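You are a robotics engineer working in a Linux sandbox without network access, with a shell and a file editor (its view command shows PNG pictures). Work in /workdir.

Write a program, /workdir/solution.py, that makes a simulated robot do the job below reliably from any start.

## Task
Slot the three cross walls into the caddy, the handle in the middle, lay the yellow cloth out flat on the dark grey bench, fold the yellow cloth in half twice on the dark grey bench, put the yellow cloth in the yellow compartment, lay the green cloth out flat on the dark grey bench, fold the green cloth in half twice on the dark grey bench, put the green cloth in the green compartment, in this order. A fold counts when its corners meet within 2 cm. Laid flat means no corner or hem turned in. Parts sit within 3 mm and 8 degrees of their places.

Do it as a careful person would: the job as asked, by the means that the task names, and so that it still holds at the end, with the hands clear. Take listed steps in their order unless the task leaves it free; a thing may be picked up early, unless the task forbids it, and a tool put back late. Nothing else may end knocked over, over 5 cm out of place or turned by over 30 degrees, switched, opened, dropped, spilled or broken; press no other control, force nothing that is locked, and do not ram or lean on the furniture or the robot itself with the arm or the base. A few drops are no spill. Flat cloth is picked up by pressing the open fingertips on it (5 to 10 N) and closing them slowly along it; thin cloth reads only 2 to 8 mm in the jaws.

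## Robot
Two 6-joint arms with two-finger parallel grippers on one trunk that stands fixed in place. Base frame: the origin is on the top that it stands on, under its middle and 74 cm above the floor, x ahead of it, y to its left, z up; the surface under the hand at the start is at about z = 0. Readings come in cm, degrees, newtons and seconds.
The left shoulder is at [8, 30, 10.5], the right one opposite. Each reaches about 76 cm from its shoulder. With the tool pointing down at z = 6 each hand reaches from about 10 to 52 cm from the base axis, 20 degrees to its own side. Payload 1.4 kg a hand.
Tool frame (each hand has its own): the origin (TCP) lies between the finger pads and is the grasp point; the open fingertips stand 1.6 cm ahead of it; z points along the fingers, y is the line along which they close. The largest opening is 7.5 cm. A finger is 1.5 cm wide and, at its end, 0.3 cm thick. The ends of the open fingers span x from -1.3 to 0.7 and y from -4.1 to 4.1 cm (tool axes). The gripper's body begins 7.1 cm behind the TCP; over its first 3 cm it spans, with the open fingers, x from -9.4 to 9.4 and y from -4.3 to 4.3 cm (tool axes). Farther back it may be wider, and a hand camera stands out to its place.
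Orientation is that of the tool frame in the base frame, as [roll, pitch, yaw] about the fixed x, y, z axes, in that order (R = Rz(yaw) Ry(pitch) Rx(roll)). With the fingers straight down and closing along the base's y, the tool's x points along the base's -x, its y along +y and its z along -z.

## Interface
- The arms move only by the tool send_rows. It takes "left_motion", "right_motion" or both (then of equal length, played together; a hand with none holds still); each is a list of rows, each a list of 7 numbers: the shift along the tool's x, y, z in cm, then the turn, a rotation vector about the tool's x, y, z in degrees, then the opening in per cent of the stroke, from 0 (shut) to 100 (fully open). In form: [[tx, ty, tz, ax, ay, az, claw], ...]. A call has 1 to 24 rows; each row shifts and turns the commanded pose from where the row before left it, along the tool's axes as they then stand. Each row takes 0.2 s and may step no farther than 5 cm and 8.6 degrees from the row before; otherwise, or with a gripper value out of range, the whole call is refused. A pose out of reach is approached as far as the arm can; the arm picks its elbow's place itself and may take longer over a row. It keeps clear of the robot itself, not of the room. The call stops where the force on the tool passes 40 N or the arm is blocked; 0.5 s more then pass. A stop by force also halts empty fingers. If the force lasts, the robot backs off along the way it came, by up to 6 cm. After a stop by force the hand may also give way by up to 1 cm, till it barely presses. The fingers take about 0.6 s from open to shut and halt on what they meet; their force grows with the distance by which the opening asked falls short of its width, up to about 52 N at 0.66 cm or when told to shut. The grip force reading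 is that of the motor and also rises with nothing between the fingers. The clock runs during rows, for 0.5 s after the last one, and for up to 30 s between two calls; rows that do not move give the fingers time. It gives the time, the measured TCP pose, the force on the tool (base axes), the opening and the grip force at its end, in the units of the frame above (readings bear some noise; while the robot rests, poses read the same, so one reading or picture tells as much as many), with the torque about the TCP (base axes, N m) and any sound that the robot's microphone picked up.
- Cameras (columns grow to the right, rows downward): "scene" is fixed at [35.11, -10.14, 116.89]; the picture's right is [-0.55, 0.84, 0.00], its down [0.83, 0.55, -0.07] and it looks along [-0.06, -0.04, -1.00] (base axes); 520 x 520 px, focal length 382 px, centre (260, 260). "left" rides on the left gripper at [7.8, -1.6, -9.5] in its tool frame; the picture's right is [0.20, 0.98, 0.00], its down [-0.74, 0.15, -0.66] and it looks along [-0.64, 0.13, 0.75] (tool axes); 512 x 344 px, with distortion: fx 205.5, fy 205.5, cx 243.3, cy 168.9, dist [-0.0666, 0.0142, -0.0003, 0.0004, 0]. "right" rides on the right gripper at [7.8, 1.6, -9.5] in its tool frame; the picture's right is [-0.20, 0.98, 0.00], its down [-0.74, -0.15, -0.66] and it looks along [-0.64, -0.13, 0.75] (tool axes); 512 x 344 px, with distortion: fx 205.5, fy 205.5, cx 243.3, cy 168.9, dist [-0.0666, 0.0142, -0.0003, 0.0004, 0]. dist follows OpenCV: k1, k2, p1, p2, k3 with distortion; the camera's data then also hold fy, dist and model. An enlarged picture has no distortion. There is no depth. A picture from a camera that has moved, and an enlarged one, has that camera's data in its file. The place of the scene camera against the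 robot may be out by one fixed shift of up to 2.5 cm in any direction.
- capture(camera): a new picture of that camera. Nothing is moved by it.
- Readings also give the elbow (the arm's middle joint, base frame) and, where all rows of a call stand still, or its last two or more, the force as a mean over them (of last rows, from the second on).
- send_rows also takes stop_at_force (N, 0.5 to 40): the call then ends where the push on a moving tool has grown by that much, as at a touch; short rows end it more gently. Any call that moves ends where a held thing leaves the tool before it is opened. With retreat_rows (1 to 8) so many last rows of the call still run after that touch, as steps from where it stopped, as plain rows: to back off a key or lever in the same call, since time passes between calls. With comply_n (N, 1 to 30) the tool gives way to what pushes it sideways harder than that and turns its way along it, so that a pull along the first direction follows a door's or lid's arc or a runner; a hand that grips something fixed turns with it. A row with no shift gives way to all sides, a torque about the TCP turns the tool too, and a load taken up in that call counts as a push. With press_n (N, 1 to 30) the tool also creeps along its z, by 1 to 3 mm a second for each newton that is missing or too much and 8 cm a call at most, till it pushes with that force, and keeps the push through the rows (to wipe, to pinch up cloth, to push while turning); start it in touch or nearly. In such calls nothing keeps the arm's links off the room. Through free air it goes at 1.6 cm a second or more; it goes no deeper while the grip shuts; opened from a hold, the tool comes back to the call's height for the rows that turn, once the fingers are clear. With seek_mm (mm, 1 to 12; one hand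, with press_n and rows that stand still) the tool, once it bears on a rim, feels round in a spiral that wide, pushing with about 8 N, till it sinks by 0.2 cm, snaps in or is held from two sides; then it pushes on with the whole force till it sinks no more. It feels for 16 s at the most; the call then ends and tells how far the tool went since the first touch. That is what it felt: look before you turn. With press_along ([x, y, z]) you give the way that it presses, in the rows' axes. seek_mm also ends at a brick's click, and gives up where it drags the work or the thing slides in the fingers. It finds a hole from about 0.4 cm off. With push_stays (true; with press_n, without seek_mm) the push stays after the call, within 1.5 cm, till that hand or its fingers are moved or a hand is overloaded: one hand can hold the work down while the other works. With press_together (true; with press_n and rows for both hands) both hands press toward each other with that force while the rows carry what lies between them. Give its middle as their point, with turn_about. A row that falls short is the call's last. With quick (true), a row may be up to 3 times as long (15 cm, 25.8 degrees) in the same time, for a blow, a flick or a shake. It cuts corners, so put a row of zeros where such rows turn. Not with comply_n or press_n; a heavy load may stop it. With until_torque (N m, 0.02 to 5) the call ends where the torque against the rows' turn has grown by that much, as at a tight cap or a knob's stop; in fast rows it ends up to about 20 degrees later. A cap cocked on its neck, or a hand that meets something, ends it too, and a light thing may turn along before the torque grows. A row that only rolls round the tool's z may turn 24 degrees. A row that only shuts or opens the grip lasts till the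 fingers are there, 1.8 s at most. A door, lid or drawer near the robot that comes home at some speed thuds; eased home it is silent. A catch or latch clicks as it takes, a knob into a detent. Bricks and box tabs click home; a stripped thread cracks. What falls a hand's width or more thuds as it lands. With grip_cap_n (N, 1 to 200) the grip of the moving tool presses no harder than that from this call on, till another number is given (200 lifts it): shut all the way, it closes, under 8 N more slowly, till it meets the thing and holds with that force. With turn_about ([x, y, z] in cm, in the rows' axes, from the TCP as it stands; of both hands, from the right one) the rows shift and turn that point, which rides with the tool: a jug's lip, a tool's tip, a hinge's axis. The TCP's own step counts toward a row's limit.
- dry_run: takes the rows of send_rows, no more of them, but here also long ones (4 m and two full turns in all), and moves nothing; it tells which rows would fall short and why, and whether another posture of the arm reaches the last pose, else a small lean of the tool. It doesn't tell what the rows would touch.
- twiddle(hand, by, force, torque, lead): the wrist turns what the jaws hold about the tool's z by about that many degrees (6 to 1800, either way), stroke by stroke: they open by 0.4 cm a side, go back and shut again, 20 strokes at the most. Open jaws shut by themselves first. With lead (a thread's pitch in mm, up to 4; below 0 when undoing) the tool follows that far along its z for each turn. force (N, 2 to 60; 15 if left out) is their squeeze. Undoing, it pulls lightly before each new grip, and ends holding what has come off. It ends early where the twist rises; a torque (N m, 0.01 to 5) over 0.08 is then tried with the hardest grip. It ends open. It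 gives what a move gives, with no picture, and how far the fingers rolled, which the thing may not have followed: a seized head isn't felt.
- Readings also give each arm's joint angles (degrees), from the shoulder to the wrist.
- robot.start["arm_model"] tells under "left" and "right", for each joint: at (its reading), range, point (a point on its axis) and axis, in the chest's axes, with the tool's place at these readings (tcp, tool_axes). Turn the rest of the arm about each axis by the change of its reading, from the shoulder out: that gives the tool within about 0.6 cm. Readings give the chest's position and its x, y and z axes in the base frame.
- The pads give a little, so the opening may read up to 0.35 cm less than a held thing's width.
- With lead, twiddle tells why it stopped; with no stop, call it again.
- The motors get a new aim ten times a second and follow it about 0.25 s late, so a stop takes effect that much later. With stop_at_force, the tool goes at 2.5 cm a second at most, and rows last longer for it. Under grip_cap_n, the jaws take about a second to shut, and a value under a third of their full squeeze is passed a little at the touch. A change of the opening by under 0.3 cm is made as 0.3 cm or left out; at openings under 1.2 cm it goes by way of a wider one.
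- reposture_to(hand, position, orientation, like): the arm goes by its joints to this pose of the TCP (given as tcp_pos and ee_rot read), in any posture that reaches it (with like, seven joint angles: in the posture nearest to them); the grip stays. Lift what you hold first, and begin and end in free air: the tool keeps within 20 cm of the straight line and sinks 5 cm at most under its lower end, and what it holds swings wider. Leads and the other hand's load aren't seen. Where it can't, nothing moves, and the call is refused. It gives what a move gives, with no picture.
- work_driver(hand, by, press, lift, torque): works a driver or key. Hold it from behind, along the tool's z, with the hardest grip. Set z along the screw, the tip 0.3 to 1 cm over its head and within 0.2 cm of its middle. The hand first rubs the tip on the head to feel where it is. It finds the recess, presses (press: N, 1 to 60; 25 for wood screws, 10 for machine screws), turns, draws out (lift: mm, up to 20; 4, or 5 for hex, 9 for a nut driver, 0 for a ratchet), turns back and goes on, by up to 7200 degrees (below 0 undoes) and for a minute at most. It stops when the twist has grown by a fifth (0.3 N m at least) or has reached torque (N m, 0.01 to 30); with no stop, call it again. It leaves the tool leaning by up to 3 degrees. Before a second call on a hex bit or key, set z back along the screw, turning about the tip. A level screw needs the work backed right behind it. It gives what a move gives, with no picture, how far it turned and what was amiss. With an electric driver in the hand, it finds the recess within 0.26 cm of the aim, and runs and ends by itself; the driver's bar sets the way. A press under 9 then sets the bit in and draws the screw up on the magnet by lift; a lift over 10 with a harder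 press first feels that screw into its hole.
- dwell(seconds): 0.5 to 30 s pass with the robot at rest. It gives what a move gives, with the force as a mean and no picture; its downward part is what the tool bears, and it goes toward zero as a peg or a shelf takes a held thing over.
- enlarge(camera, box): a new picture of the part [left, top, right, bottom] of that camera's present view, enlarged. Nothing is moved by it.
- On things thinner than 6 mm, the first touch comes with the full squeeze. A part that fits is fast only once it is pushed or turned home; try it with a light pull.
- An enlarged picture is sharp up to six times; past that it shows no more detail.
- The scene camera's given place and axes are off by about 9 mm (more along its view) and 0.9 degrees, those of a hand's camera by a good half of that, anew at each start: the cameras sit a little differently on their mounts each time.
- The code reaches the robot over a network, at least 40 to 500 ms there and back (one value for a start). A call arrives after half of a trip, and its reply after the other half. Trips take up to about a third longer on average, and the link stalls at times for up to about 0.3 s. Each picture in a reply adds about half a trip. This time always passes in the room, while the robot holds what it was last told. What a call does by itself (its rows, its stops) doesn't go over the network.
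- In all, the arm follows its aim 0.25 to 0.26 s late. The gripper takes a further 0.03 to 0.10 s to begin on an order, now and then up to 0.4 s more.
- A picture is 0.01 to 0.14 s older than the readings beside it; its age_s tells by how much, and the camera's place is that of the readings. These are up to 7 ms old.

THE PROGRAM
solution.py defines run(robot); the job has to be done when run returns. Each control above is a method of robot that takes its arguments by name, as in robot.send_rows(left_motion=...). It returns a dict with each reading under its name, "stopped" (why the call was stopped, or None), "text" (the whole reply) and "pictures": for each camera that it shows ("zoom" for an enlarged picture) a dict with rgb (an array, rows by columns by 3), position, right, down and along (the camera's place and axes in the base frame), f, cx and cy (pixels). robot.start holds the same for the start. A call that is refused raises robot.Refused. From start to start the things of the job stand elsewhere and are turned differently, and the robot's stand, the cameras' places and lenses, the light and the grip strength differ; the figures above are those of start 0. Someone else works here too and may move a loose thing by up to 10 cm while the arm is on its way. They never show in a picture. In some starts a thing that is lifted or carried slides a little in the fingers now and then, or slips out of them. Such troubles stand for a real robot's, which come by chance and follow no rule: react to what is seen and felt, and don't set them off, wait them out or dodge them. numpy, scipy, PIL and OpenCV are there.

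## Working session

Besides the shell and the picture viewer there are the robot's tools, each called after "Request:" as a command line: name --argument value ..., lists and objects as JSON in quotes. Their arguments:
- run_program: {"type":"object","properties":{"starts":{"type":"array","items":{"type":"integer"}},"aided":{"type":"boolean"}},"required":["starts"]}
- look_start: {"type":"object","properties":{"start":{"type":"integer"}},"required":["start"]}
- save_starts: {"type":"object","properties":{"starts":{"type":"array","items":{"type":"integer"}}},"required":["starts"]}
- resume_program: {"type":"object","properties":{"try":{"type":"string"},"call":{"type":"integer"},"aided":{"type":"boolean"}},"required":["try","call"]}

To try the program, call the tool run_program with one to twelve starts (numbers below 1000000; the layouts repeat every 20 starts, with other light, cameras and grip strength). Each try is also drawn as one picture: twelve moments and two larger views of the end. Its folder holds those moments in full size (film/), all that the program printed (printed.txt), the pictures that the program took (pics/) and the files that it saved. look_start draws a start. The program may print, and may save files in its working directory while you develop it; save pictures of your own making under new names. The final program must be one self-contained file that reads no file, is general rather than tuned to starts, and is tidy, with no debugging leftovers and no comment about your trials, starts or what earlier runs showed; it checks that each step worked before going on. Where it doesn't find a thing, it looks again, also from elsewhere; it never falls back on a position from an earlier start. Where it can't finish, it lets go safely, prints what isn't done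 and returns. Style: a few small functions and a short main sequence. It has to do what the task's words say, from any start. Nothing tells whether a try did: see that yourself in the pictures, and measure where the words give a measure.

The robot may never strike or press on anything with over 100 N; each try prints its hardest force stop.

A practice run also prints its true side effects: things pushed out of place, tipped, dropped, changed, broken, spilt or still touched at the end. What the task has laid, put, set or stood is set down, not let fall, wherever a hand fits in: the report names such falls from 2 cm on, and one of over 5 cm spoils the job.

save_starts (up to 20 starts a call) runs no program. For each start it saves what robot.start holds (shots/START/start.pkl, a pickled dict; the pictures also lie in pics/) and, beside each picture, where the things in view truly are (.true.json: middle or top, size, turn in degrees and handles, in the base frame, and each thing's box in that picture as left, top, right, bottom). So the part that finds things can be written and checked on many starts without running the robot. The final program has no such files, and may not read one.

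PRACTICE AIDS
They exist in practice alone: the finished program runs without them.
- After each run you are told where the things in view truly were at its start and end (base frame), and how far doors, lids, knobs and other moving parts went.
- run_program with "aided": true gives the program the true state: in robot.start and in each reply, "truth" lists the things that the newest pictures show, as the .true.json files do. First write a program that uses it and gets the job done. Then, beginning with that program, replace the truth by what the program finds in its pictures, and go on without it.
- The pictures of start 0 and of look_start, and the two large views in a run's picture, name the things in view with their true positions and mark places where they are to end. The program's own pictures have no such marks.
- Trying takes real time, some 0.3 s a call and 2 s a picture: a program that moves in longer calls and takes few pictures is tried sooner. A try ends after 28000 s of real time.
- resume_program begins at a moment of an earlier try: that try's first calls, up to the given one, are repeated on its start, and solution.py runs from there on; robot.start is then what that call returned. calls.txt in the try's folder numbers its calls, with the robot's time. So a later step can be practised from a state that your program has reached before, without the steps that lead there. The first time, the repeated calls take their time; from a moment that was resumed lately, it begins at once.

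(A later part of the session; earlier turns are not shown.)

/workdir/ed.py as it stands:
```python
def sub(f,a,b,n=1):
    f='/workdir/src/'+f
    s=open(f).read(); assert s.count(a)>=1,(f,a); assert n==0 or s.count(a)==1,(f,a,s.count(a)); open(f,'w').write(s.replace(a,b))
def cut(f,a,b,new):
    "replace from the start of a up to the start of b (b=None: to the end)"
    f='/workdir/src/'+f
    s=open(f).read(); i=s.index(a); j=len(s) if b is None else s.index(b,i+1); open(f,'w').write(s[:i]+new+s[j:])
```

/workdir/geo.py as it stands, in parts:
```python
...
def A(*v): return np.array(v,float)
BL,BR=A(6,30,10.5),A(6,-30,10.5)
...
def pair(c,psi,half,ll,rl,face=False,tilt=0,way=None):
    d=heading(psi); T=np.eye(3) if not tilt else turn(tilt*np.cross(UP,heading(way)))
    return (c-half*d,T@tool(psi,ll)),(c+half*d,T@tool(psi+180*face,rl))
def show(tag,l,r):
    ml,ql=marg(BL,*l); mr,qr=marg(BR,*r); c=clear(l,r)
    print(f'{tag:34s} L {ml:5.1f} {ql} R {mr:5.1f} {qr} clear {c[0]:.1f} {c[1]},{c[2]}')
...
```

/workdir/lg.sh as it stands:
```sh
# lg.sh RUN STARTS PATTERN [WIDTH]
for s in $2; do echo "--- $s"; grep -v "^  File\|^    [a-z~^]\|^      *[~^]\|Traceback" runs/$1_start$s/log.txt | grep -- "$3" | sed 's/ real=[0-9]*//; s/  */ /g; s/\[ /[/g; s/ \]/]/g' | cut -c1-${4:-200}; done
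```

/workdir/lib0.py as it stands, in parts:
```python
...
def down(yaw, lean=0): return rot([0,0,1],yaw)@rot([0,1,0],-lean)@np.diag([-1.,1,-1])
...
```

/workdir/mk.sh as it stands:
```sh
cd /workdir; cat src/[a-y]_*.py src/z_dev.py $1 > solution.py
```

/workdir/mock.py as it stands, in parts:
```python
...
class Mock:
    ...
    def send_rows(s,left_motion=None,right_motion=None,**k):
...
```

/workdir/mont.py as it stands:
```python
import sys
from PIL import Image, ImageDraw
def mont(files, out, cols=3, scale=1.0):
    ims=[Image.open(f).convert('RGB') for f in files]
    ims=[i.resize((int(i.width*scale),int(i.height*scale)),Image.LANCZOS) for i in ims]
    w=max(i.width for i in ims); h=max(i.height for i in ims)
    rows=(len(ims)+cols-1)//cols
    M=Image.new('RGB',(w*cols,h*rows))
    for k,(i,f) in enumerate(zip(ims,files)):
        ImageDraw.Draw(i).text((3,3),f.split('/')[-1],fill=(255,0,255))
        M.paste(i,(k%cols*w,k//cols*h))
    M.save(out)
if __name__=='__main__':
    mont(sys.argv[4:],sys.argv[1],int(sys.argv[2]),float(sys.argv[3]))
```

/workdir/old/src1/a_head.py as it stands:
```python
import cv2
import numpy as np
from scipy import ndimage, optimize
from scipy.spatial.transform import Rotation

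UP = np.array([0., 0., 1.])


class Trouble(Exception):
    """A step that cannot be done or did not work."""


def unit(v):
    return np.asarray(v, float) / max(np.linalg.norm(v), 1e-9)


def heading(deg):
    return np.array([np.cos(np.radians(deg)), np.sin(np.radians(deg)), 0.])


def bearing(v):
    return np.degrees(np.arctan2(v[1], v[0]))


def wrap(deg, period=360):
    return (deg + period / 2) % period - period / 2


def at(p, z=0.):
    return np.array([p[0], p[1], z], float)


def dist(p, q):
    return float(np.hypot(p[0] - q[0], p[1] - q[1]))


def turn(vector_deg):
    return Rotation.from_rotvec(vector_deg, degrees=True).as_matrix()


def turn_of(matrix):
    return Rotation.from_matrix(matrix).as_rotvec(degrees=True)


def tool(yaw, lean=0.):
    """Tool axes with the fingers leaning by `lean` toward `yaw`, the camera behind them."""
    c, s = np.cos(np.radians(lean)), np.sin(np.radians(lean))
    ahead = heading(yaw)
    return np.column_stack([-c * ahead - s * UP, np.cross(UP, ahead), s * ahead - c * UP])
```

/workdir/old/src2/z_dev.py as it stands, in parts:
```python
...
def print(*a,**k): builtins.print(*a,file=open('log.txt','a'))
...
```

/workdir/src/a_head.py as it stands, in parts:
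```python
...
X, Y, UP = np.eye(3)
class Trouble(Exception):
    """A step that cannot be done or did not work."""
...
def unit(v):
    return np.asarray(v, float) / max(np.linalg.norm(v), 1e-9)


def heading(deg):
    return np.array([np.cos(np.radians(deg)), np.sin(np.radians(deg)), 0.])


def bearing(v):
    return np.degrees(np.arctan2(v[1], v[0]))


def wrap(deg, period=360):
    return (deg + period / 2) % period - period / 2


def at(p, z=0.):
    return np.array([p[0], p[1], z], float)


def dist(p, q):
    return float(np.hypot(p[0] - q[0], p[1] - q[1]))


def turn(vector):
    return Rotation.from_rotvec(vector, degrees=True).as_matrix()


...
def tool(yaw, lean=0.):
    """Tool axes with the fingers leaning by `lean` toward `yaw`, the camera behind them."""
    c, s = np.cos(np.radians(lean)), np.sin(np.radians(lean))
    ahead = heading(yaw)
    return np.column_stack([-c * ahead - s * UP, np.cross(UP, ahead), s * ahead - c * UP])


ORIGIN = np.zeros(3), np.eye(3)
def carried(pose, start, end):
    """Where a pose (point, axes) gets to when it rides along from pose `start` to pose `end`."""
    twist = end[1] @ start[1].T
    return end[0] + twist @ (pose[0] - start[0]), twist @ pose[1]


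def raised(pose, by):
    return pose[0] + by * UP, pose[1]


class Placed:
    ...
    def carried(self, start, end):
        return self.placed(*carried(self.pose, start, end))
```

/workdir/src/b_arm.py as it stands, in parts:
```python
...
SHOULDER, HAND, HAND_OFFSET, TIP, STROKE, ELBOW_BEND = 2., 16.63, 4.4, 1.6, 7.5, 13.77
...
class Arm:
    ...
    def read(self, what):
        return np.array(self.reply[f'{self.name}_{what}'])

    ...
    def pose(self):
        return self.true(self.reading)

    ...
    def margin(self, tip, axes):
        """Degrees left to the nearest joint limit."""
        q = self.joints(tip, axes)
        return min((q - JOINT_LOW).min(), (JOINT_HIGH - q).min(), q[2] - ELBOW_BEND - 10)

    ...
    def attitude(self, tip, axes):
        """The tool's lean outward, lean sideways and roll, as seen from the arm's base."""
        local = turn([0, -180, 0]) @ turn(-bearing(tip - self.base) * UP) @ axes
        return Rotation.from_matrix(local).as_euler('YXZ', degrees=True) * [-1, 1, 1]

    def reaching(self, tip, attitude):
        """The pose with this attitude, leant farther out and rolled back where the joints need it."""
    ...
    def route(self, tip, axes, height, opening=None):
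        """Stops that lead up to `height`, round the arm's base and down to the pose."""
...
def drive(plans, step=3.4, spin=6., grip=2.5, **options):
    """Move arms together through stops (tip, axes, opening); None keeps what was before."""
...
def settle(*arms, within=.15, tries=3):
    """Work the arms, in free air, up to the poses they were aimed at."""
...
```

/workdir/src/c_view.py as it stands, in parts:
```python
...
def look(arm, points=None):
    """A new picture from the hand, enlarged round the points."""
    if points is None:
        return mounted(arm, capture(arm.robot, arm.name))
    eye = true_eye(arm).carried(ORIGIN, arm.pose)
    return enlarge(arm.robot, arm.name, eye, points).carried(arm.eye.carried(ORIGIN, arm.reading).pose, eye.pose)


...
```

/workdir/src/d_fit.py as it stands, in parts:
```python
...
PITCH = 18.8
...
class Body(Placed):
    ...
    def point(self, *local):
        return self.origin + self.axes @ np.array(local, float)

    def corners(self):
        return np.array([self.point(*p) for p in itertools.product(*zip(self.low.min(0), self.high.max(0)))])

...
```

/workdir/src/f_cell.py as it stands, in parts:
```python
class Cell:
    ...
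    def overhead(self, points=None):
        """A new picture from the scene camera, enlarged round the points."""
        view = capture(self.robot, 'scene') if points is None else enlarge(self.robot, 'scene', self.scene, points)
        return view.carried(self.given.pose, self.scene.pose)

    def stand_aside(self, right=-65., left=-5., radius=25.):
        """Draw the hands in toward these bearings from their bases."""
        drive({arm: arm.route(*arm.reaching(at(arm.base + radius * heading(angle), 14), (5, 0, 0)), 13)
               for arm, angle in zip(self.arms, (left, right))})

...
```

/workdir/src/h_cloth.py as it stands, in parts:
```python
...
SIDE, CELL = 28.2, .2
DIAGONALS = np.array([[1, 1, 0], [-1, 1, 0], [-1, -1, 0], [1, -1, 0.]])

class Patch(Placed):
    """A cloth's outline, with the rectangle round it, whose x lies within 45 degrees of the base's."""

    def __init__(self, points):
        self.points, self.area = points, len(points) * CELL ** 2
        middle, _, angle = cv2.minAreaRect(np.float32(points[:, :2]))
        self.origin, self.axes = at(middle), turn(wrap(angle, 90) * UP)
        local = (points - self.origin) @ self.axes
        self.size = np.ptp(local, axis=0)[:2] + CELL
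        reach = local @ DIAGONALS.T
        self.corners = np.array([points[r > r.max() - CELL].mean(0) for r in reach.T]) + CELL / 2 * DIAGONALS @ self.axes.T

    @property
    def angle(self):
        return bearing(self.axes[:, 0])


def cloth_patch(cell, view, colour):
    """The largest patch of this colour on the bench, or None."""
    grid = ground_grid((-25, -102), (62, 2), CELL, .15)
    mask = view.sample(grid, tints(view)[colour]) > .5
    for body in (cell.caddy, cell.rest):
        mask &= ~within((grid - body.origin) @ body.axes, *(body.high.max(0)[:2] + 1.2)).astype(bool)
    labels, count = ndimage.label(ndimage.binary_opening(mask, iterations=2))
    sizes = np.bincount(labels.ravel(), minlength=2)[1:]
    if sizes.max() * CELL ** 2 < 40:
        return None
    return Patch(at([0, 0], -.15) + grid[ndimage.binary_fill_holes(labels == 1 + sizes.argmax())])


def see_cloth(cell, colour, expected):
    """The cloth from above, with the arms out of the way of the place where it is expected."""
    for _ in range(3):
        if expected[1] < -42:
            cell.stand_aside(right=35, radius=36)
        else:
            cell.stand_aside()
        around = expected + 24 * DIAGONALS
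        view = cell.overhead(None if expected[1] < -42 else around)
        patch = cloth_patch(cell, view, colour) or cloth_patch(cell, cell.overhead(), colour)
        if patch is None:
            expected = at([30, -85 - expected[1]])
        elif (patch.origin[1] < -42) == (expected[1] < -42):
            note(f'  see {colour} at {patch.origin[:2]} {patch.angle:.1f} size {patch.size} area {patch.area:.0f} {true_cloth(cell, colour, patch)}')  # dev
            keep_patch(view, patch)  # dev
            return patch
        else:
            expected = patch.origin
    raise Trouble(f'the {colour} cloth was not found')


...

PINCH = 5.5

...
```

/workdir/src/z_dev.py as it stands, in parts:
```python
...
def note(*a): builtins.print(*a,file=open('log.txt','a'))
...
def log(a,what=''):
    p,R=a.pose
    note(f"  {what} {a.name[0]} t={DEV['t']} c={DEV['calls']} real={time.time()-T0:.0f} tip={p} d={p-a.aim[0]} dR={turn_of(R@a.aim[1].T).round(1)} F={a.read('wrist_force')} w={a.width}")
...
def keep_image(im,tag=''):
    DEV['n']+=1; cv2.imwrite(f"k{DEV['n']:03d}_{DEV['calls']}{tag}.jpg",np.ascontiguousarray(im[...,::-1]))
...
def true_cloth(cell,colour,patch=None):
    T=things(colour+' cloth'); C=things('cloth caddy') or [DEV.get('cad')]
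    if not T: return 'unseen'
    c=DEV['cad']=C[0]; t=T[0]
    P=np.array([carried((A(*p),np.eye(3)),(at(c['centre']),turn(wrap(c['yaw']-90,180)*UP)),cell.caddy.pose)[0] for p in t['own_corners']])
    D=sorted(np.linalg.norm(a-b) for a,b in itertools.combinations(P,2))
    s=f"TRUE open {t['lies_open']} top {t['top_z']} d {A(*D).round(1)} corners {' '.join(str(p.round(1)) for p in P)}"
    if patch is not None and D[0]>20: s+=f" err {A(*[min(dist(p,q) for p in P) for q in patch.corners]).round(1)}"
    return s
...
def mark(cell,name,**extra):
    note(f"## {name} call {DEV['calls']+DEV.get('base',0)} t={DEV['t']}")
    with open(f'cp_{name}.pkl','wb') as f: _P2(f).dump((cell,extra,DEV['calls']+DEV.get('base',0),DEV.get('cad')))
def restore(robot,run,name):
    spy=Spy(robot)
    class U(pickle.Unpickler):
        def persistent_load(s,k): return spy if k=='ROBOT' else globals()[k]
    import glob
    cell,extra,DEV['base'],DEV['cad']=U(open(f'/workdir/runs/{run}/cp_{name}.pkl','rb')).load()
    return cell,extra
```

```bash
cd /workdir && cat > t17.py <<'E'
from geo import *
def path(tag,end,psi,half,ll,rl,face,steps):
    way=psi-90
    for back,z,tilt in steps:
        l,r=pair(A(*end,z)-back*heading(way),psi,half,ll,rl,face,tilt,way)
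        lens=[p+R@A(8,-1.6*s,-12) for (p,R),s in ((l,1),(r,-1))]
        show(f'{tag} {back} {z} {tilt}',l,r); print('      tips',l[0],r[0],'lens',*lens,round(dist(lens[0],BL),1),round(dist(lens[1],BR),1))
path('F1',(31,-19.5),-125,12,15,10,True,[(14.5,13.5,35),(14.5,13.5,45),(10,9.5,30),(0,1.2,15),(-3,6,15)])
show('F1 pinch',*pair(A(32,-27,0),-90,12,15,10,True)); show('F1 pinch',*pair(A(32,-27,12),-90,12,15,10,True)); show('F1 pinch',*pair(A(34,-30,0),-80,12,25,10,True))
for z,psi in ((0,-35),(6,-35),(12,-35),(12,-50),(13.5,-70)): show(f'F2 {z} {psi}',*pair(A(35,-23,z),psi,5,30,-20))
path('F2',(27,-19.5),-90,5,30,-20,False,[(14.5,13.5,20),(0,1.2,20)])
show('P',*pair(A(26,-19.5,0),-90,5.75,25,35,True)); show('P',*pair(A(26,-19.5,17),-90,5.75,25,35,True))
for x in (34.5,29.5,15.7,10.7): path('P',(x,5.5),-90,5.75,25,35,True,[(13.5,18,15),(0,1.8,5)])
E
python3 t17.py
```

```text
F1 14.5 13.5 35                    L -10.0 [-49.6  63.2  13.8  65.8  -6.3  78. ] R  47.3 [ -1.4 -21.3 125.6  40.7  -9.7 -62.6] clear 9.1 33,33
      tips [ 49.8 -18.   13.5] [ 36.  -37.6  13.5] lens [50.4 -5.2 20.4] [ 24.3 -41.6  21.1] 56.7 21.7
F1 14.5 13.5 45                    L  23.7 [-50.3  48.   47.4  37.8  -4.   79.2] R  39.4 [  2.6 -28.  135.6  29.  -16.7 -63.2] clear 9.1 33,33
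      tips [ 49.8 -18.   13.5] [ 36.  -37.6  13.5] lens [49.5 -4.6 19.1] [ 23.3 -40.9  19.7] 55.6 20.5
F1 10 9.5 30                       L  16.9 [-50.5  51.6  40.7  55.2  -6.9  76.5] R  40.6 [  3.7 -25.8 134.4  41.3  -9.9 -56.6] clear 9.1 33,33
      tips [ 46.1 -15.4   9.5] [ 32.3 -35.1   9.5] lens [47.3 -3.  16.9] [ 21.2 -39.4  17.7] 52.8 17.9
F1 0 1.2 15                        L  40.6 [-52.3  39.9  74.1  47.4  -9.9  73. ] R  25.4 [ 16.6 -29.3 149.6  42.5  -5.3 -40.6] clear 8.5 22,22
      tips [37.9 -9.7  1.2] [ 24.1 -29.3   1.2] lens [40.8  1.5 10. ] [ 14.9 -35.1  10.9] 45.0 10.3
F1 -3 6 15                         L  35.1 [-53.5  31.3  76.9  52.9  -9.6  71.9] R  29.5 [ 26.4 -35.9 141.2  58.5  -8.1 -31.1] clear 7.9 22,22
      tips [35.4 -7.9  6. ] [ 21.7 -27.6   6. ] lens [38.4  3.2 14.8] [ 12.5 -33.3  15.7] 42.0 7.3
F1 pinch                           L  15.7 [-59.7  59.6  39.4  68.   -7.5  29.4] R  11.0 [ -16.8    5.8  123.    54.1    9.6 -107. ] clear 9.1 30,36
F1 pinch                           L -10.0 [-59.7  60.2  13.8  93.   -7.5  29.4] R   6.1 [ -16.8    0.7  100.3   81.9    9.6 -107. ] clear 9.1 30,36
F1 pinch                           L  30.1 [-60.4  52.8  53.9  49.6  -8.1  17.9] R  -2.0 [ -19.6   15.7  111.    58.3    8.7 -120. ] clear 10.9 36,30
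F2 0 -35                           L  31.8 [-66.4  52.6  55.6  45.6  15.1 -27.9] R  11.8 [-2.5 42.1 78.8 76.2 10.6 30.9] clear 2.0 33,27
F2 6 -35                           L  15.9 [-66.4  53.8  39.6  60.3  15.1 -27.9] R  -0.2 [-2.5 39.2 69.7 88.2 10.6 30.9] clear 0.9 22,12
F2 12 -35                          L -10.0 [-66.4  60.5  13.8  79.5  15.1 -27.9] R -14.2 [ -2.5  39.8  55.1 102.2  10.6  30.9] clear 1.4 22,11
F2 12 -50                          L -10.0 [-63.6  59.9  13.8  77.    6.8 -11.8] R  -7.3 [-7.  31.8 67.7 95.3 13.5 41.2] clear 2.0 33,27
F2 13.5 -70                        L -10.0 [-59.5  58.4  13.8  78.2  -5.2   9.1] R  -1.9 [-12.3  20.6  80.5  89.9  16.8  56.1] clear 2.0 33,27
F2 14.5 13.5 20                    L  19.3 [-53.2  44.4  43.1  57.2  -3.6  41.1] R  32.0 [ -9.2   2.7 104.6  56.   22.9  80.6] clear 2.0 33,27
      tips [ 41.5 -14.5  13.5] [ 41.5 -24.5  13.5] lens [37.8 -1.6 19. ] [ 38.2 -21.1  27.2] 44.8 33.4
F2 0 1.2 20                        L  69.4 [-69.3  27.9  98.4  18.6   5.7  28. ] R  21.7 [-17.3 -20.9 153.3  34.5  25.   72.1] clear 2.0 33,27
      tips [ 27.  -14.5   1.2] [ 27.  -24.5   1.2] lens [23.3 -1.6  6.7] [ 23.7 -21.1  14.9] 36.0 19.8
P                                  L  49.6 [-63.5  36.1  82.8  38.4 -10.9  24.4] R  20.7 [ -6.   -7.9 139.6  52.5  34.8 -97.3] clear 2.9 30,36
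P                                  L   5.3 [-63.5  42.6  32.   82.7 -10.9  24.4] R  -5.3 [ -6.  -13.  103.9  93.3  34.8 -97.3] clear 2.9 30,36
P 13.5 18 15                       L  15.9 [-22.   25.6  59.1  72.1 -17.7  67.7] R  23.2 [ 31.4  32.9  51.1  64.8  22.3 -57. ] clear 2.9 30,36
      tips [48.  11.3 18. ] [48.  -0.2 18. ] lens [44.5 23.6 24.8] [ 45.1 -13.7  22.6] 39.0 42.4
P 0 1.8 5                          L  50.9 [-29.2   7.2 118.7  37.1 -19.3  59. ] R  62.5 [ 40.3  15.2 112.5  24.8  23.  -45.5] clear 2.9 30,36
      tips [34.5 11.2  1.8] [34.5 -0.2  1.8] lens [32.3 23.6  9.1] [ 32.4 -13.7   6.9] 27.0 31.1
P 13.5 18 15                       L  21.3 [-25.   13.5  75.8  66.7 -16.5  64.8] R  30.8 [ 35.2  20.5  69.8  57.2  20.3 -53.6] clear 2.9 30,36
      tips [43.  11.3 18. ] [43.  -0.2 18. ] lens [39.5 23.6 24.8] [ 40.1 -13.7  22.6] 34.1 37.8
P 0 1.8 5                          L  46.2 [-34.5  -2.3 128.8  34.8 -17.7  53.7] R  52.7 [ 46.2   7.4 122.3  20.7  20.2 -40. ] clear 2.9 30,36
      tips [29.5 11.2  1.8] [29.5 -0.2  1.8] lens [27.3 23.6  9.1] [ 27.4 -13.7   6.9] 22.2 26.9
P 13.5 18 15                       L  24.8 [-39.2 -13.2 102.9  63.2 -10.3  51.7] R  38.8 [ 50.8  -3.7  98.4  49.2  11.4 -40.2] clear 2.9 30,36
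      tips [29.2 11.3 18. ] [29.2 -0.2 18. ] lens [25.7 23.6 24.8] [ 26.3 -13.7  22.6] 20.7 26.0
P 0 1.8 5                          L  27.5 [-61.7 -27.5 147.5  35.6  -7.5  27.8] R  35.0 [ 70.3  -9.7 140.   15.1   7.2 -19. ] clear 2.9 30,36
      tips [15.7 11.2  1.8] [15.7 -0.2  1.8] lens [13.5 23.6  9.1] [ 13.6 -13.7   6.9] 9.8 18.0
P 13.5 18 15                       L  23.6 [-48.2 -21.2 108.5  64.4  -6.1  43.6] R  39.3 [ 59.1 -10.2 104.2  48.7   6.4 -33.4] clear 2.9 30,36
      tips [24.2 11.3 18. ] [24.2 -0.2 18. ] lens [20.7 23.6 24.8] [ 21.3 -13.7  22.6] 16.1 22.4
P 0 1.8 5                          L  24.8 [-78.4 -33.  150.2  37.3  -0.5  12.7] R  32.5 [ 82.1 -12.8 142.5  15.    0.5  -9.3] clear 2.2 22,22
      tips [10.7 11.2  1.8] [10.7 -0.2  1.8] lens [ 8.5 23.6  9.1] [  8.6 -13.7   6.9] 6.9 16.5
```

```bash
cd /workdir && PYTHONPATH=. python3 - <<'E'
from ed import *
cut('h_cloth.py','class Patch','def cloth_patch','''class Patch(Placed):
    """A cloth's outline, with the rectangle round it, whose x lies within 45 degrees of `toward`."""

    def __init__(self, points, toward):
        self.points, self.area = points, len(points) * CELL ** 2
        middle, _, angle = cv2.minAreaRect(np.float32(points[:, :2]))
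        self.angle = toward + wrap(angle - toward, 90)
        self.origin, self.axes = at(middle), turn(self.angle * UP)
        local = (points - self.origin) @ self.axes
        self.size = np.ptp(local, axis=0)[:2] + CELL
        reach = local @ DIAGONALS.T
        self.corners = np.array([points[r > r.max() - CELL].mean(0) for r in reach.T]) + CELL / 2 * DIAGONALS @ self.axes.T

    def chord(self, point, way):
        """Where the line through `point` along `way` enters and leaves the cloth."""
        along = (self.points - point)[abs((self.points - point) @ np.cross(UP, way)) < 1] @ way
        return point + along.min() * way, point + along.max() * way


''')
sub('h_cloth.py','def cloth_patch(cell, view, colour):','def cloth_patch(cell, view, colour, toward):')
sub('h_cloth.py','sizes.argmax())])','sizes.argmax())], toward)')
sub('h_cloth.py','def see_cloth(cell, colour, expected):','def see_cloth(cell, colour, expected, toward=0.):')
sub('h_cloth.py','cloth_patch(cell, view, colour) or cloth_patch(cell, cell.overhead(), colour)','cloth_patch(cell, view, colour, toward) or cloth_patch(cell, cell.overhead(), colour, toward)')
cut('h_cloth.py','PINCH = 5.5',None,'''PINCH, PRESS = 5.5, 8.


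def least_lean(arm, stops):
    """The least lean at which the hand reaches all stops (point, yaw), or None."""
    return next((lean for lean in range(0, 41, 5) if all(arm.margin(p, tool(yaw, lean)) > 7 for p, yaw in stops)), None)


def press(spots):
    """Bring open fingertips down on the bench at a pose for each arm, till both fingers of each hand bear."""
    drive({arm: [raised(pose, 2)] for arm, pose in spots.items()}, step=2)
    settle(*spots, within=.15, tries=2)
    drive({arm: [raised(pose, -.3 - (dist(pose[0], arm.base) / 50) ** 2)] for arm, pose in spots.items()}, step=.8)
    rolls, last = dict.fromkeys(spots, 1.2), dict.fromkeys(spots, 0.)
    for _ in range(7):
        plans = {}
        for arm in spots:
            (tip, axes), axis = arm.aim, unit(np.cross(UP, arm.aim[1][:, 1]))
            moment, lack = arm.read('moment') @ axis, PRESS - arm.read('wrist_force')[2]
            log(arm, f'level {moment:.2f}')  # dev
            roll = np.sign(moment) * (abs(moment) > .016 * PINCH and rolls[arm] > .4)
            rolls[arm] /= 2 if roll * last[arm] < 0 else 1
            if roll or lack > 2.5:
                sink = np.clip(lack * (dist(tip, arm.base) / 120) ** 2, .03, .5)
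                plans[arm], last[arm] = [(tip - sink * UP, turn(roll * rolls[arm] * axis) @ axes)], roll or last[arm]
        if not plans:
            break
        drive(plans)


def gather(arms):
    """Shut the fingers slowly along the bench."""
    openings = [*np.linspace(PINCH, 1.3, 8)[1:], 0]
    for rows in ([[0, 0, .011 * (-1) ** i, 0, 0, 0, 100 * w / STROKE] for i, w in enumerate(openings)], [[0] * 7]):
        reply = arms[0].robot.send_rows(**{arm.name + '_motion': rows for arm in arms})
    for arm in arms:
        arm.reply, arm.opening = reply, 0
        log(arm, 'pinched')  # dev


class Ridge:
    """A line across a cloth, which the left hand holds at its start and the right hand at its end."""

    def __init__(self, cell, start, end, stances):
        self.arms, self.middle, self.angle = cell.arms, (start + end) / 2, bearing(end - start)
        self.hands = [(-arm.side * dist(start, end) / 2 * X + abs(lean) / 90 * UP, tool(yaw, lean))
                      for arm, (yaw, lean) in zip(self.arms, stances)]

    def poses(self, middle, angle, tilt=0., apart=0.):
        """The hands' poses with the ridge at this place and angle, tilted the way it is laid down."""
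        frame = middle, turn(angle * UP) @ turn(tilt * X)
        return {arm: carried((tip - arm.side * apart * X, axes), ORIGIN, frame) for arm, (tip, axes) in zip(self.arms, self.hands)}

    def move(self, *stops, opening=None, **how):
        poses = [self.poses(*stop) for stop in stops]
        drive({arm: [(*pose[arm], opening) for pose in poses] for arm in self.arms}, **how)

    def pinch(self):
        over = self.poses(self.middle + 8 * UP, self.angle, apart=4)
        drive({arm: arm.route(*arm.reaching(pose[0], arm.attitude(*pose)), 10, PINCH) for arm, pose in over.items()})
        press(self.poses(self.middle, self.angle))
        gather(self.arms)

    def lay(self, end, angle, tilts, *lift):
        """Lift the ridge by these stops till the cloth hangs, lay it down toward `end`, and let go."""
        way = heading(angle - 90)
        stops = [(end - back * way + height * UP, angle, tilts[1] + (tilts[0] - tilts[1]) * back / 14.5)
                 for back, height in ((14.5, 13.3), (10, 9.2), (5, 4.7), (1.5, 1.8), (0, 1))]
        self.move((self.middle + 2.5 * UP, self.angle), *lift, stops[0], step=1.5, spin=4)
        for arm in self.arms: log(arm, 'hung'); keep_image(look(arm).rgb, 'h')  # dev
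        note('   hung', true_cloth(cell_of(self), DEV['colour']))  # dev
        self.move(*stops[1:], step=1.2)
        for arm in self.arms: log(arm, 'laid'); keep_image(look(arm).rgb, 'l')  # dev
        note('   laid', true_cloth(cell_of(self), DEV['colour']))  # dev
        self.move((end + 1.2 * UP, angle, tilts[1]), opening=2.2, grip=.8)
        self.move((end + 1.5 * way + 3.5 * UP, angle, tilts[1]), (end + way + 9 * UP, angle, tilts[1], 3), step=1.2)


def fold_place(cell):
    return at([cell.right.base[0] + 26, cell.caddy.origin[1] - 18 - SIDE / 2])


def trail(patch, grip, path):
    """How far a cloth turns that is drawn along `path` by the point `grip`, given from its middle."""
    turned = 0.
    for step in np.diff(path, axis=0):
        turned += np.degrees(np.cross(turn(turned * UP) @ grip, step)[2] / (patch.size @ patch.size / 14 + grip @ grip))
    return turned


def slide(cell, patch, goal, angle):
    """Draw the cloth to the goal by a fingertip, pressed on where that turns it to `angle` on the way."""
    arm, way, found = cell.right, unit(goal - patch.origin), []
    for x, y, quarter in itertools.product(np.linspace(-11, 11, 23), np.linspace(-11, 11, 23), (-90, 0, 90)):
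        grip, by = patch.axes @ [x, y, 0], wrap(angle - patch.angle, 90) + quarter
        if grip @ way > 5 and abs(by) < 60:
            path = np.linspace(patch.origin + grip, goal + turn(by * UP) @ grip, 10)
            found.append((abs(trail(patch, grip, path) - by) + abs(by) / 5 - grip @ way, len(found), path, by))
    _, _, path, by = min(found)
    outward = [(p, bearing(p - arm.base)) for p in path]
    lean = least_lean(arm, [(p + z * UP, yaw) for p, yaw in outward for z in (-1, 2)])
    note(f' slide {patch.origin} -> {goal} by {by:.0f} cost {min(found)[0]:.0f} path {path[0]} {path[-1]} lean {lean}')  # dev
    if lean is None:
        raise Trouble('the cloth is out of reach')
    poses = [(p - (.3 + (dist(p, arm.base) / 55) ** 2) * UP, tool(yaw, lean)) for p, yaw in outward]
    arm.move(*arm.route(at(path[0], 2), poses[0][1], 9, 0))
    arm.move(poses[0], step=.8)
    log(arm, 'on')  # dev
    arm.move(*poses[1:], step=1.8)
    log(arm, 'slid')  # dev
    arm.move((at(path[-1], 6),), step=2)


def lay_flat(cell, colour):
    """Bring the cloth, flat and square, to where both hands reach it."""
    goal, expected = fold_place(cell), at([25, -62])
    for _ in range(5):
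        patch = see_cloth(cell, colour, expected)
        if dist(patch.origin, goal) < 3.5 and -20 < patch.angle < 4:
            return patch
        expected = goal if patch.origin[0] > goal[0] - 6 else at([goal[0], patch.origin[1] + 4])
        slide(cell, patch, expected, -8)
    raise Trouble(f'the {colour} cloth could not be laid flat')


def fold_once(cell, colour, patch):
    left, right = patch.corners[:2].mean(0), patch.corners[2:].mean(0)
    across = unit(right - left)
    start, end = patch.chord(left, across)
    lean = max(least_lean(cell.left, [(start + 2 * across + 2.5 * UP, bearing(across))]), 10)
    ridge = Ridge(cell, start + 2 * across, end - 2 * across, [(0, lean), (180, 10)])
    place = at([cell.right.base[0] + 23.5, cell.caddy.origin[1] - 24.5])
    note(f' fold once {start} {end} lean {lean}')  # dev
    ridge.pinch()
    ridge.lay(place, -125, (42, 8), (ridge.middle + [2, 0, 10], ridge.angle, 20))
    return see_cloth(cell, colour, patch.origin, -35)


def fold_twice(cell, colour, patch):
    a, b = patch.corners[[0, 3]]
    across = np.cross(unit(a - b), UP)
    start, end = patch.chord((a + b) / 2, across)
    ridge = Ridge(cell, start + 1.6 * across, end - 2.6 * across, [(0, 30), (0, -20)])
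    place = at([cell.right.base[0] + 21, cell.caddy.origin[1] - 25])
    note(f' fold twice {start} {end}')  # dev
    ridge.pinch()
    ridge.lay(place, -90, (22, 15), (ridge.middle + [0, 3, 8], ridge.angle - 25, 8))
    return see_cloth(cell, colour, patch.origin)


def put_in(cell, colour, patch):
    start, end = patch.corners[1:3]
    across = unit(end - start)
    nose = patch.chord(patch.origin, np.cross(UP, across))[0]
    ridge = Ridge(cell, *[nose + .3 * np.cross(UP, across) + side * 5.6 * across for side in (-1, 1)], [(0, 22), (180, 37)])
    middle = cell.caddy.point((1 if colour == 'yellow' else -1) * PITCH / 2, 0, .5)
    angle = wrap(bearing(cell.caddy.axes[:, 0]), 180) - 90
    place = middle + 5.3 * heading(angle - 90)
    note(f' put in {ridge.middle} {ridge.angle} -> {place} {angle}')  # dev
    ridge.pinch()
    ridge.lay(place, angle, (15, 3), (ridge.middle + [4, 3, 11], ridge.angle, 12), (at([place[0] + 14, -12], 19), angle, 15),
              (place + [14, 0, 18.5], angle, 15))
''')
E
cat >> src/z_dev.py <<'E'
def cell_of(r): return DEV['cell']
E
sed -i 's/^    return cell,extra$/    DEV["cell"]=cell; return cell,extra/' src/z_dev.py
cat > e15.py <<'E'
def run(robot):
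    cell,extra=restore(robot,'025_start12','flat'); colour=DEV['colour']='yellow'
    try:
        p=see_cloth(cell,colour,fold_place(cell))
        p=fold_once(cell,colour,p); mark(cell,'once',p=p); p=fold_twice(cell,colour,p); mark(cell,'twice',p=p); put_in(cell,colour,p)
        cell.stand_aside(); keep_image(cell.overhead(cell.caddy.corners()).rgb,'e'); note(true_cloth(cell,colour))
    except Exception: note(traceback.format_exc())
E
bash mk.sh e15.py; cat mock.py | head -50
```

```text
import sys, pickle, json, numpy as np, runpy, copy
from scipy.spatial.transform import Rotation as Rot
class Mock:
    class Refused(Exception): pass
    def __init__(s,n):
        s.start=pickle.load(open(f'shots/{n}/start.pkl','rb')); s.start['truth']=json.load(open(f'shots/{n}/pics/000_scene.true.json'))['things']
        s.r=dict(s.start); s.n=0
    def _rep(s): s.r=dict(s.r); s.r['text']=''; return s.r
    def reposture_to(s,hand,position,orientation,**k):
        s.r=dict(s.r); s.r[hand+'_tcp_pos']=position; s.r[hand+'_ee_rot']=orientation; return s._rep()
    def send_rows(s,left_motion=None,right_motion=None,**k):
        s.r=dict(s.r); json.dumps([left_motion,right_motion,k])
        if left_motion and right_motion: assert len(left_motion)==len(right_motion)
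        for h,m in (('left',left_motion),('right',right_motion)):
            if not m: continue
            assert 1<=len(m)<=24
            p=np.array(s.r[h+'_tcp_pos']); R=Rot.from_euler('xyz',s.r[h+'_ee_rot'],degrees=True)
            for r in m:
                assert np.linalg.norm(r[:3])<=5 and np.linalg.norm(r[3:6])<=8.6, r
                p=p+R.apply(r[:3]); R=R*Rot.from_rotvec(r[3:6],degrees=True)
            s.r[h+'_tcp_pos']=p.tolist(); s.r[h+'_ee_rot']=R.as_euler('xyz',degrees=True).tolist(); s.r[h+'_gripper_width']=max(.2,m[-1][6]*.075)
        s.r['t']=round(s.r['t']+.2*len(left_motion or right_motion)+.8,1)
        return s._rep()
    def capture(s,camera): return s.enlarge(camera,None,camera)
    def dry_run(s,**k): return s._rep()
    def dwell(s,seconds): return s._rep()
    def enlarge(s,camera,box,key='zoom'):
        r=dict(s._rep()); r['pictures']={key:s.start['pictures'][camera]}; return r
if __name__=='__main__':
    import os; g={}; exec(open('solution.py').read(),g); m=Mock(int(sys.argv[1]))
    os.makedirs('/tmp/mock',exist_ok=True); os.chdir('/tmp/mock'); os.system('rm -f *')
    fit0=g['fit']
    g['fit']=lambda v,b,w,o=(),**k: fit0(v,b,w,o,**k) if v.size[0]==v.size[1] else (b,.5)
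    g['Arm'].width=property(lambda a: float(a.read('gripper_width')) if a.read('gripper_width')>.25 else type('W',(float,),{'__lt__':lambda s,o:True,'__gt__':lambda s,o:True})(.4))
    g['solve_errors']=lambda arms,s,c:(c,[1]*6)
    g['run'](m); print(open('log.txt').read()[-int(sys.argv[2]) if len(sys.argv)>2 else -1500:])
```

Request:
resume_program --try "025_start12" --call 156 --aided true

```text
start 12: the program ran to its end; ended at 459 s after 65 calls; force stops 0; side effects: none; picture: runs/030_start12/film.png
truly, at the start (base frame, cm): end wall middle [31.0, -28.2, 2.3], turned -157.0 degrees; handle wall middle [29.8, -25.2, 3.6], turned -157.0 degrees; end wall middle [28.6, -22.3, 2.3], turned -157.0 degrees; yellow cloth middle [34.8, -60.8, 0.1], its own corners [[50.5, -73.8, 0.1], [48.0, -45.9, 0.1], [19.7, -48.5, 0.1], [22.5, -75.9, 0.3]], 100% lying open; dark grey bench top [13.5, -29.0, 0.0], turned 90.0 degrees; yellow compartment top [35.4, 5.5, 0.5], turned 90.0 degrees; green cloth middle [12.9, -63.9, 1.2], its own corners [[7.0, -74.7, 0.2], [21.0, -71.8, 0.1], [21.6, -55.2, 0.1], [2.6, -53.2, 0.1]], 43% lying open; green compartment top [16.6, 5.5, 0.5], turned 90.0 degrees; wall rest middle [29.8, -25.2, 0.8], turned 113.0 degrees; cloth caddy middle [26.0, 5.5, 2.0], turned 90.0 degrees
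truly, at the end (base frame, cm): end wall middle [44.8, 5.8, 2.3], turned -90.0 degrees; handle wall middle [26.0, 5.7, 3.6], turned -90.0 degrees; end wall middle [7.2, 5.7, 2.3], turned -90.0 degrees; yellow cloth middle [34.9, 5.0, 1.3], its own corners [[37.4, -2.6, 0.6], [41.9, -2.0, 0.6], [41.5, 2.3, 0.6], [41.2, -0.7, 0.6]], 27% lying open; dark grey bench top [13.5, -29.0, 0.0], turned 90.0 degrees; yellow compartment top [35.4, 5.7, 0.5], turned 90.0 degrees; green cloth middle [13.0, -63.8, 1.2], its own corners [[7.0, -74.7, 0.2], [21.1, -72.0, 0.1], [21.4, -54.3, 0.1], [2.5, -53.1, 0.1]], 45% lying open; green compartment top [16.6, 5.6, 0.5], turned 90.0 degrees; cloth caddy middle [26.0, 5.6, 2.0], turned 90.0 degrees; wall rest middle [11.2, -12.0, 0.8], turned 104.0 degrees
```

```bash
cd /workdir && bash lg.sh 030 "12" "" 210 | sed 's/tip=//; s/TRUE open//'; python3 mont.py v/m.png 4 .75 runs/030_start12/k*.jpg
```

```text
--- 12
 see yellow at [32.52 -23.37] -4.0 size [28.69 28.47] area 754  1.0 top 0.6 d [27.7 27.8 27.8 28.2 39.1 39.7] corners [46. -38.8 0.1] [47.8 -11.1 0.1] [19.6 -9.1 0.1] [18.4 -36.9 0.3] err [0.2 0.4 0.6 
 fold once [33.83 -9.37 0.] [32.12 -37.2 0.] lean 10
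 level 0.03 l t=313.8 c=8 [33.62 -11.1 0.13] d=[-0.09 0.26 1.31] dR=[-0.1 -0.2 -0.2] F=[3.7 -5.1 5.3] w=5.5
 level -0.20 r t=313.8 c=8 [32.02 -35.18 0.19] d=[-0.23 0.02 0.66] dR=[-0. 0.3 -0.] F=[0. 0.6 8.1] w=5.4
 level 0.17 l t=314.8 c=9 [33.65 -11.08 0.1] d=[-0.06 0.28 1.74] dR=[-0.3 -0.3 -0.1] F=[3.9 -4.5 6.4] w=5.5
 level 0.08 r t=314.8 c=9 [32.02 -35.21 0.19] d=[-0.23 -0.01 0.7] dR=[-0.1 -0.5 -0.1] F=[-3.4 0.3 4.7] w=5.4
 level 0.06 l t=315.9 c=10 [33.83 -11.3 0.04] d=[0.11 0.06 1.96] dR=[-1.2 -1.3 -0.] F=[-4.6 6.1 0.6] w=5.5
 level 0.05 r t=315.9 c=10 [32.03 -35.21 0.18] d=[-0.22 -0.01 0.85] dR=[-0.1 -0.5 -0.1] F=[-2.1 0.2 6.3] w=5.4
 level 0.04 l t=317.1 c=11 [33.89 -11.35 -0.02] d=[0.18 0.01 2.4] dR=[-1.5 -1. 0.1] F=[0.2 -2.3 7.] w=5.5
 level 0.05 r t=317.1 c=11 [32.03 -35.21 0.18] d=[-0.22 -0.01 0.85] dR=[-0.1 -0.5 -0.1] F=[-2.1 0.2 6.3] w=5.4
 pinched l t=340.2 c=13 [33.98 -11.62 -0.01] d=[0.27 -0.26 2.41] dR=[-2.1 -1.1 0.1] F=[0.2 -0.8 7.9] w=0.18
 pinched r t=340.2 c=13 [32.21 -35.43 0.16] d=[-0.03 -0.23 0.83] dR=[-1. -0.6 0.2] F=[-1.2 0.3 7.8] w=0.2
 hung l t=345.5 c=14 [48.02 -17.1 13.31] d=[-0.15 0.25 -0.07] dR=[-0.1 0.7 0.2] F=[-1.7 2.6 0.3] w=0.2
 hung r t=345.5 c=15 [34.3 -36.95 13.63] d=[-0.17 -0.03 0.25] dR=[-0.1 0.4 0.5] F=[2.6 -1.6 1.] w=0.2
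 hung  0.18 top 14.8 d [0.8 2.2 27.4 27.5 28.2 28.3] corners [33.5 -40.3 1.8] [49.6 -17.2 1.6] [48. -16.1 0.6] [33.8 -39.6 1.8]
 laid l t=351.0 c=17 [36.45 -9.24 1.41] d=[0.12 -0.17 0.3] dR=[-0.7 -0.1 0.1] F=[0.8 -0.3 1.1] w=0.18
 laid r t=351.0 c=18 [22.73 -28.84 1.31] d=[0.09 -0.21 0.2] dR=[-0.4 -0.1 0.3] F=[1.2 -1.2 1.5] w=0.2
 laid  0.48 top 2.8 d [1.1 3.9 27.3 27.4 27.9 28.] corners [31.4 -38.3 0.3] [47.2 -15.3 0.1] [43.9 -13.2 0.1] [31. -37.3 0.1]
 see yellow at [33.8 -22.25] -35.4 size [14.49 28.34] area 372  0.53 top 1.9 d [1. 4. 27.3 27.3 27.8 28.] corners [31.4 -38.2 0.3] [47.2 -15.4 0.1] [43.9 -13.2 0.1] [31. -37.3 0.1]
## once call 180 t=363.3
 fold twice [27.74 -18.62 0.] [38.8 -26.32 0.]
 level -0.26 l t=375.1 c=29 [29.61 -20.29 0.31] d=[0.56 -0.76 1.47] dR=[-2. -1.6 0.4] F=[0.3 -3.6 8.8] w=5.51
 level 0.04 r t=375.1 c=29 [36.54 -24.83 0.42] d=[-0.12 0. 0.88] dR=[-0.2 0.2 -0.2] F=[0.7 -0.7 5.] w=5.47
 level 0.07 l t=376.1 c=30 [29.58 -20.36 0.32] d=[0.52 -0.83 1.51] dR=[-2.9 -1.4 0.3] F=[-1.1 2.1 2.9] w=5.51
 level 0.06 r t=376.1 c=30 [36.56 -24.83 0.39] d=[-0.11 0. 1.06] dR=[-0.3 0.1 -0.2] F=[2.3 -2.5 6.8] w=5.47
 level -0.00 l t=377.2 c=31 [29.61 -20.41 0.28] d=[0.56 -0.88 1.97] dR=[-2.9 -1.5 0.3] F=[-0.3 -0.4 7.2] w=5.51
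 level 0.06 r t=377.2 c=31 [36.56 -24.83 0.39] d=[-0.11 0. 1.06] dR=[-0.3 0.1 -0.2] F=[2.3 -2.5 6.8] w=5.47
 pinched l t=386.9 c=33 [29.83 -20.74 0.36] d=[0.77 -1.21 2.05] dR=[-3.7 -2.4 0.4] F=[-0.5 0.5 6.2] w=0.48
 pinched r t=386.9 c=33 [36.25 -24.63 0.39] d=[-0.41 0.2 1.06] dR=[0.5 0.8 -0.5] F=[1.3 -1.2 7.6] w=0.45
 hung l t=391.8 c=34 [41.4 -14.89 14.03] d=[0.03 -0.16 0.42] dR=[-1.3 0.4 0.8] F=[-5. 5.5 -3.3] w=0.17
 hung r t=391.8 c=35 [41.1 -23.83 13.79] d=[-0.32 0.16 0.28] dR=[0.1 0.1 1.4] F=[4. 0.6 2.2] w=0.44
 hung  0.14 top 15.9 d [0.8 2.5 2.9 3. 3. 3.6] corners [39.3 -25.2 1.3] [42.8 -24.4 1.9] [40.4 -22.5 1.5] [40. -24.9 1.5]
 laid l t=397.3 c=37 [27.28 -15.06 1.74] d=[0.36 -0.33 0.41] dR=[-0.7 -0.6 0.1] F=[2.4 -4.6 0.6] w=0.17
 laid r t=397.3 c=38 [26.97 -23.76 1.71] d=[0.03 0.24 0.49] dR=[0.7 -0.5 0.4] F=[2.7 1. 1.4] w=0.44
 laid  0.24 top 3.7 d [0.7 2.4 2.6 5.1 5.4 5.6] corners [34.7 -26.4 0.1] [39.5 -24.6 1.8] [38.7 -22.6 0.5] [38.7 -23.2 0.1]
 see yellow at [32.53 -19.13] 1.9 size [13.95 14.09] area 176  0.26 top 3.5 d [0.7 2.6 2.6 5.1 5.2 5.6] corners [34.7 -26.4 0.1] [39.5 -25.1 1.8] [39. -22.8 0.6] [38.8 -23.4 0.1]
## twice call 199 t=407.9
 put in [26.05 -19.44 0.] -87.28758235041178 -> [29.71 5.67 0.5] -89.51814187048342
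 level 0.26 l t=423.2 c=49 [25.86 -13.67 0.06] d=[0.07 0.18 1.04] dR=[0.1 -0.3 -0.1] F=[0.4 0.2 8.8] w=5.47
 level -0.02 r t=423.2 c=49 [26.3 -24.8 0.56] d=[-0.02 0.23 0.62] dR=[0.6 -0.7 0.4] F=[-0.7 -0.6 3.5] w=5.49
 level -0.04 l t=424.2 c=50 [26.04 -13.6 0.05] d=[0.25 0.24 1.06] dR=[0. -1.1 0.2] F=[-2.1 1.9 2.9] w=5.47
 level 0.02 r t=424.2 c=50 [26.47 -24.71 0.52] d=[0.15 0.32 0.72] dR=[0.9 -1. 0.4] F=[-0.5 -0.6 6.2] w=5.49
 level 0.03 l t=425.3 c=51 [26.03 -13.62 0.01] d=[0.24 0.23 1.52] dR=[-0.1 -0.9 0.2] F=[-0.1 0.1 11.6] w=5.47
 level 0.02 r t=425.3 c=51 [26.47 -24.71 0.52] d=[0.15 0.32 0.72] dR=[0.9 -1. 0.4] F=[-0.5 -0.6 6.2] w=5.49
 pinched l t=429.2 c=53 [26.11 -14.01 0.02] d=[0.32 -0.16 1.53] dR=[-1.3 -1. -0.] F=[-0.4 1.9 8.9] w=0.2
 pinched r t=429.2 c=53 [26.92 -24.24 0.62] d=[0.6 0.79 0.82] dR=[2.4 -2.1 0.3] F=[0.8 -1.5 7.3] w=0.34
 hung l t=438.8 c=55 [43.58 11.49 13.77] d=[-0.52 0.1 -0.27] dR=[0.1 1.4 -0.2] F=[3. -2.6 1.4] w=0.2
 hung r t=438.8 c=56 [43.95 -0.12 13.78] d=[-0.2 -0.31 -0.42] dR=[-0.4 0.9 0.4] F=[3.3 3. 1.5] w=0.29
 hung  0.12 top 16.3 d [1.6 3.7 5.3 5.7 5.8 6.4] corners [40.6 -1.4 2.] [45.7 0.1 2.2] [42.3 4. 4.9] [44.2 -0.5 1.9]
 laid l t=444.4 c=58 [29.67 11.36 1.81] d=[0.02 0.08 0.07] dR=[-0.1 0.1 0.1] F=[2.5 -0.7 1.] w=0.2
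 laid r t=444.4 c=59 [30.08 0.46 2.53] d=[0.35 0.38 0.62] dR=[1.2 -0.9 -0.] F=[3.9 1.8 1.3] w=0.29
 laid  0.23 top 4.4 d [1.5 2.9 3.9 4.2 4.4 6.3] corners [37. -2.6 0.6] [40.9 -2. 0.6] [40.9 2.4 0.6] [40.7 -0.5 0.6]
 0.27 top 3.6 d [1.5 3. 4.2 4.3 4.5 6.4] corners [37.1 -2.5 0.6] [41.6 -1.8 0.6] [41.1 2.5 0.6] [40.9 -0.5 0.6]
```

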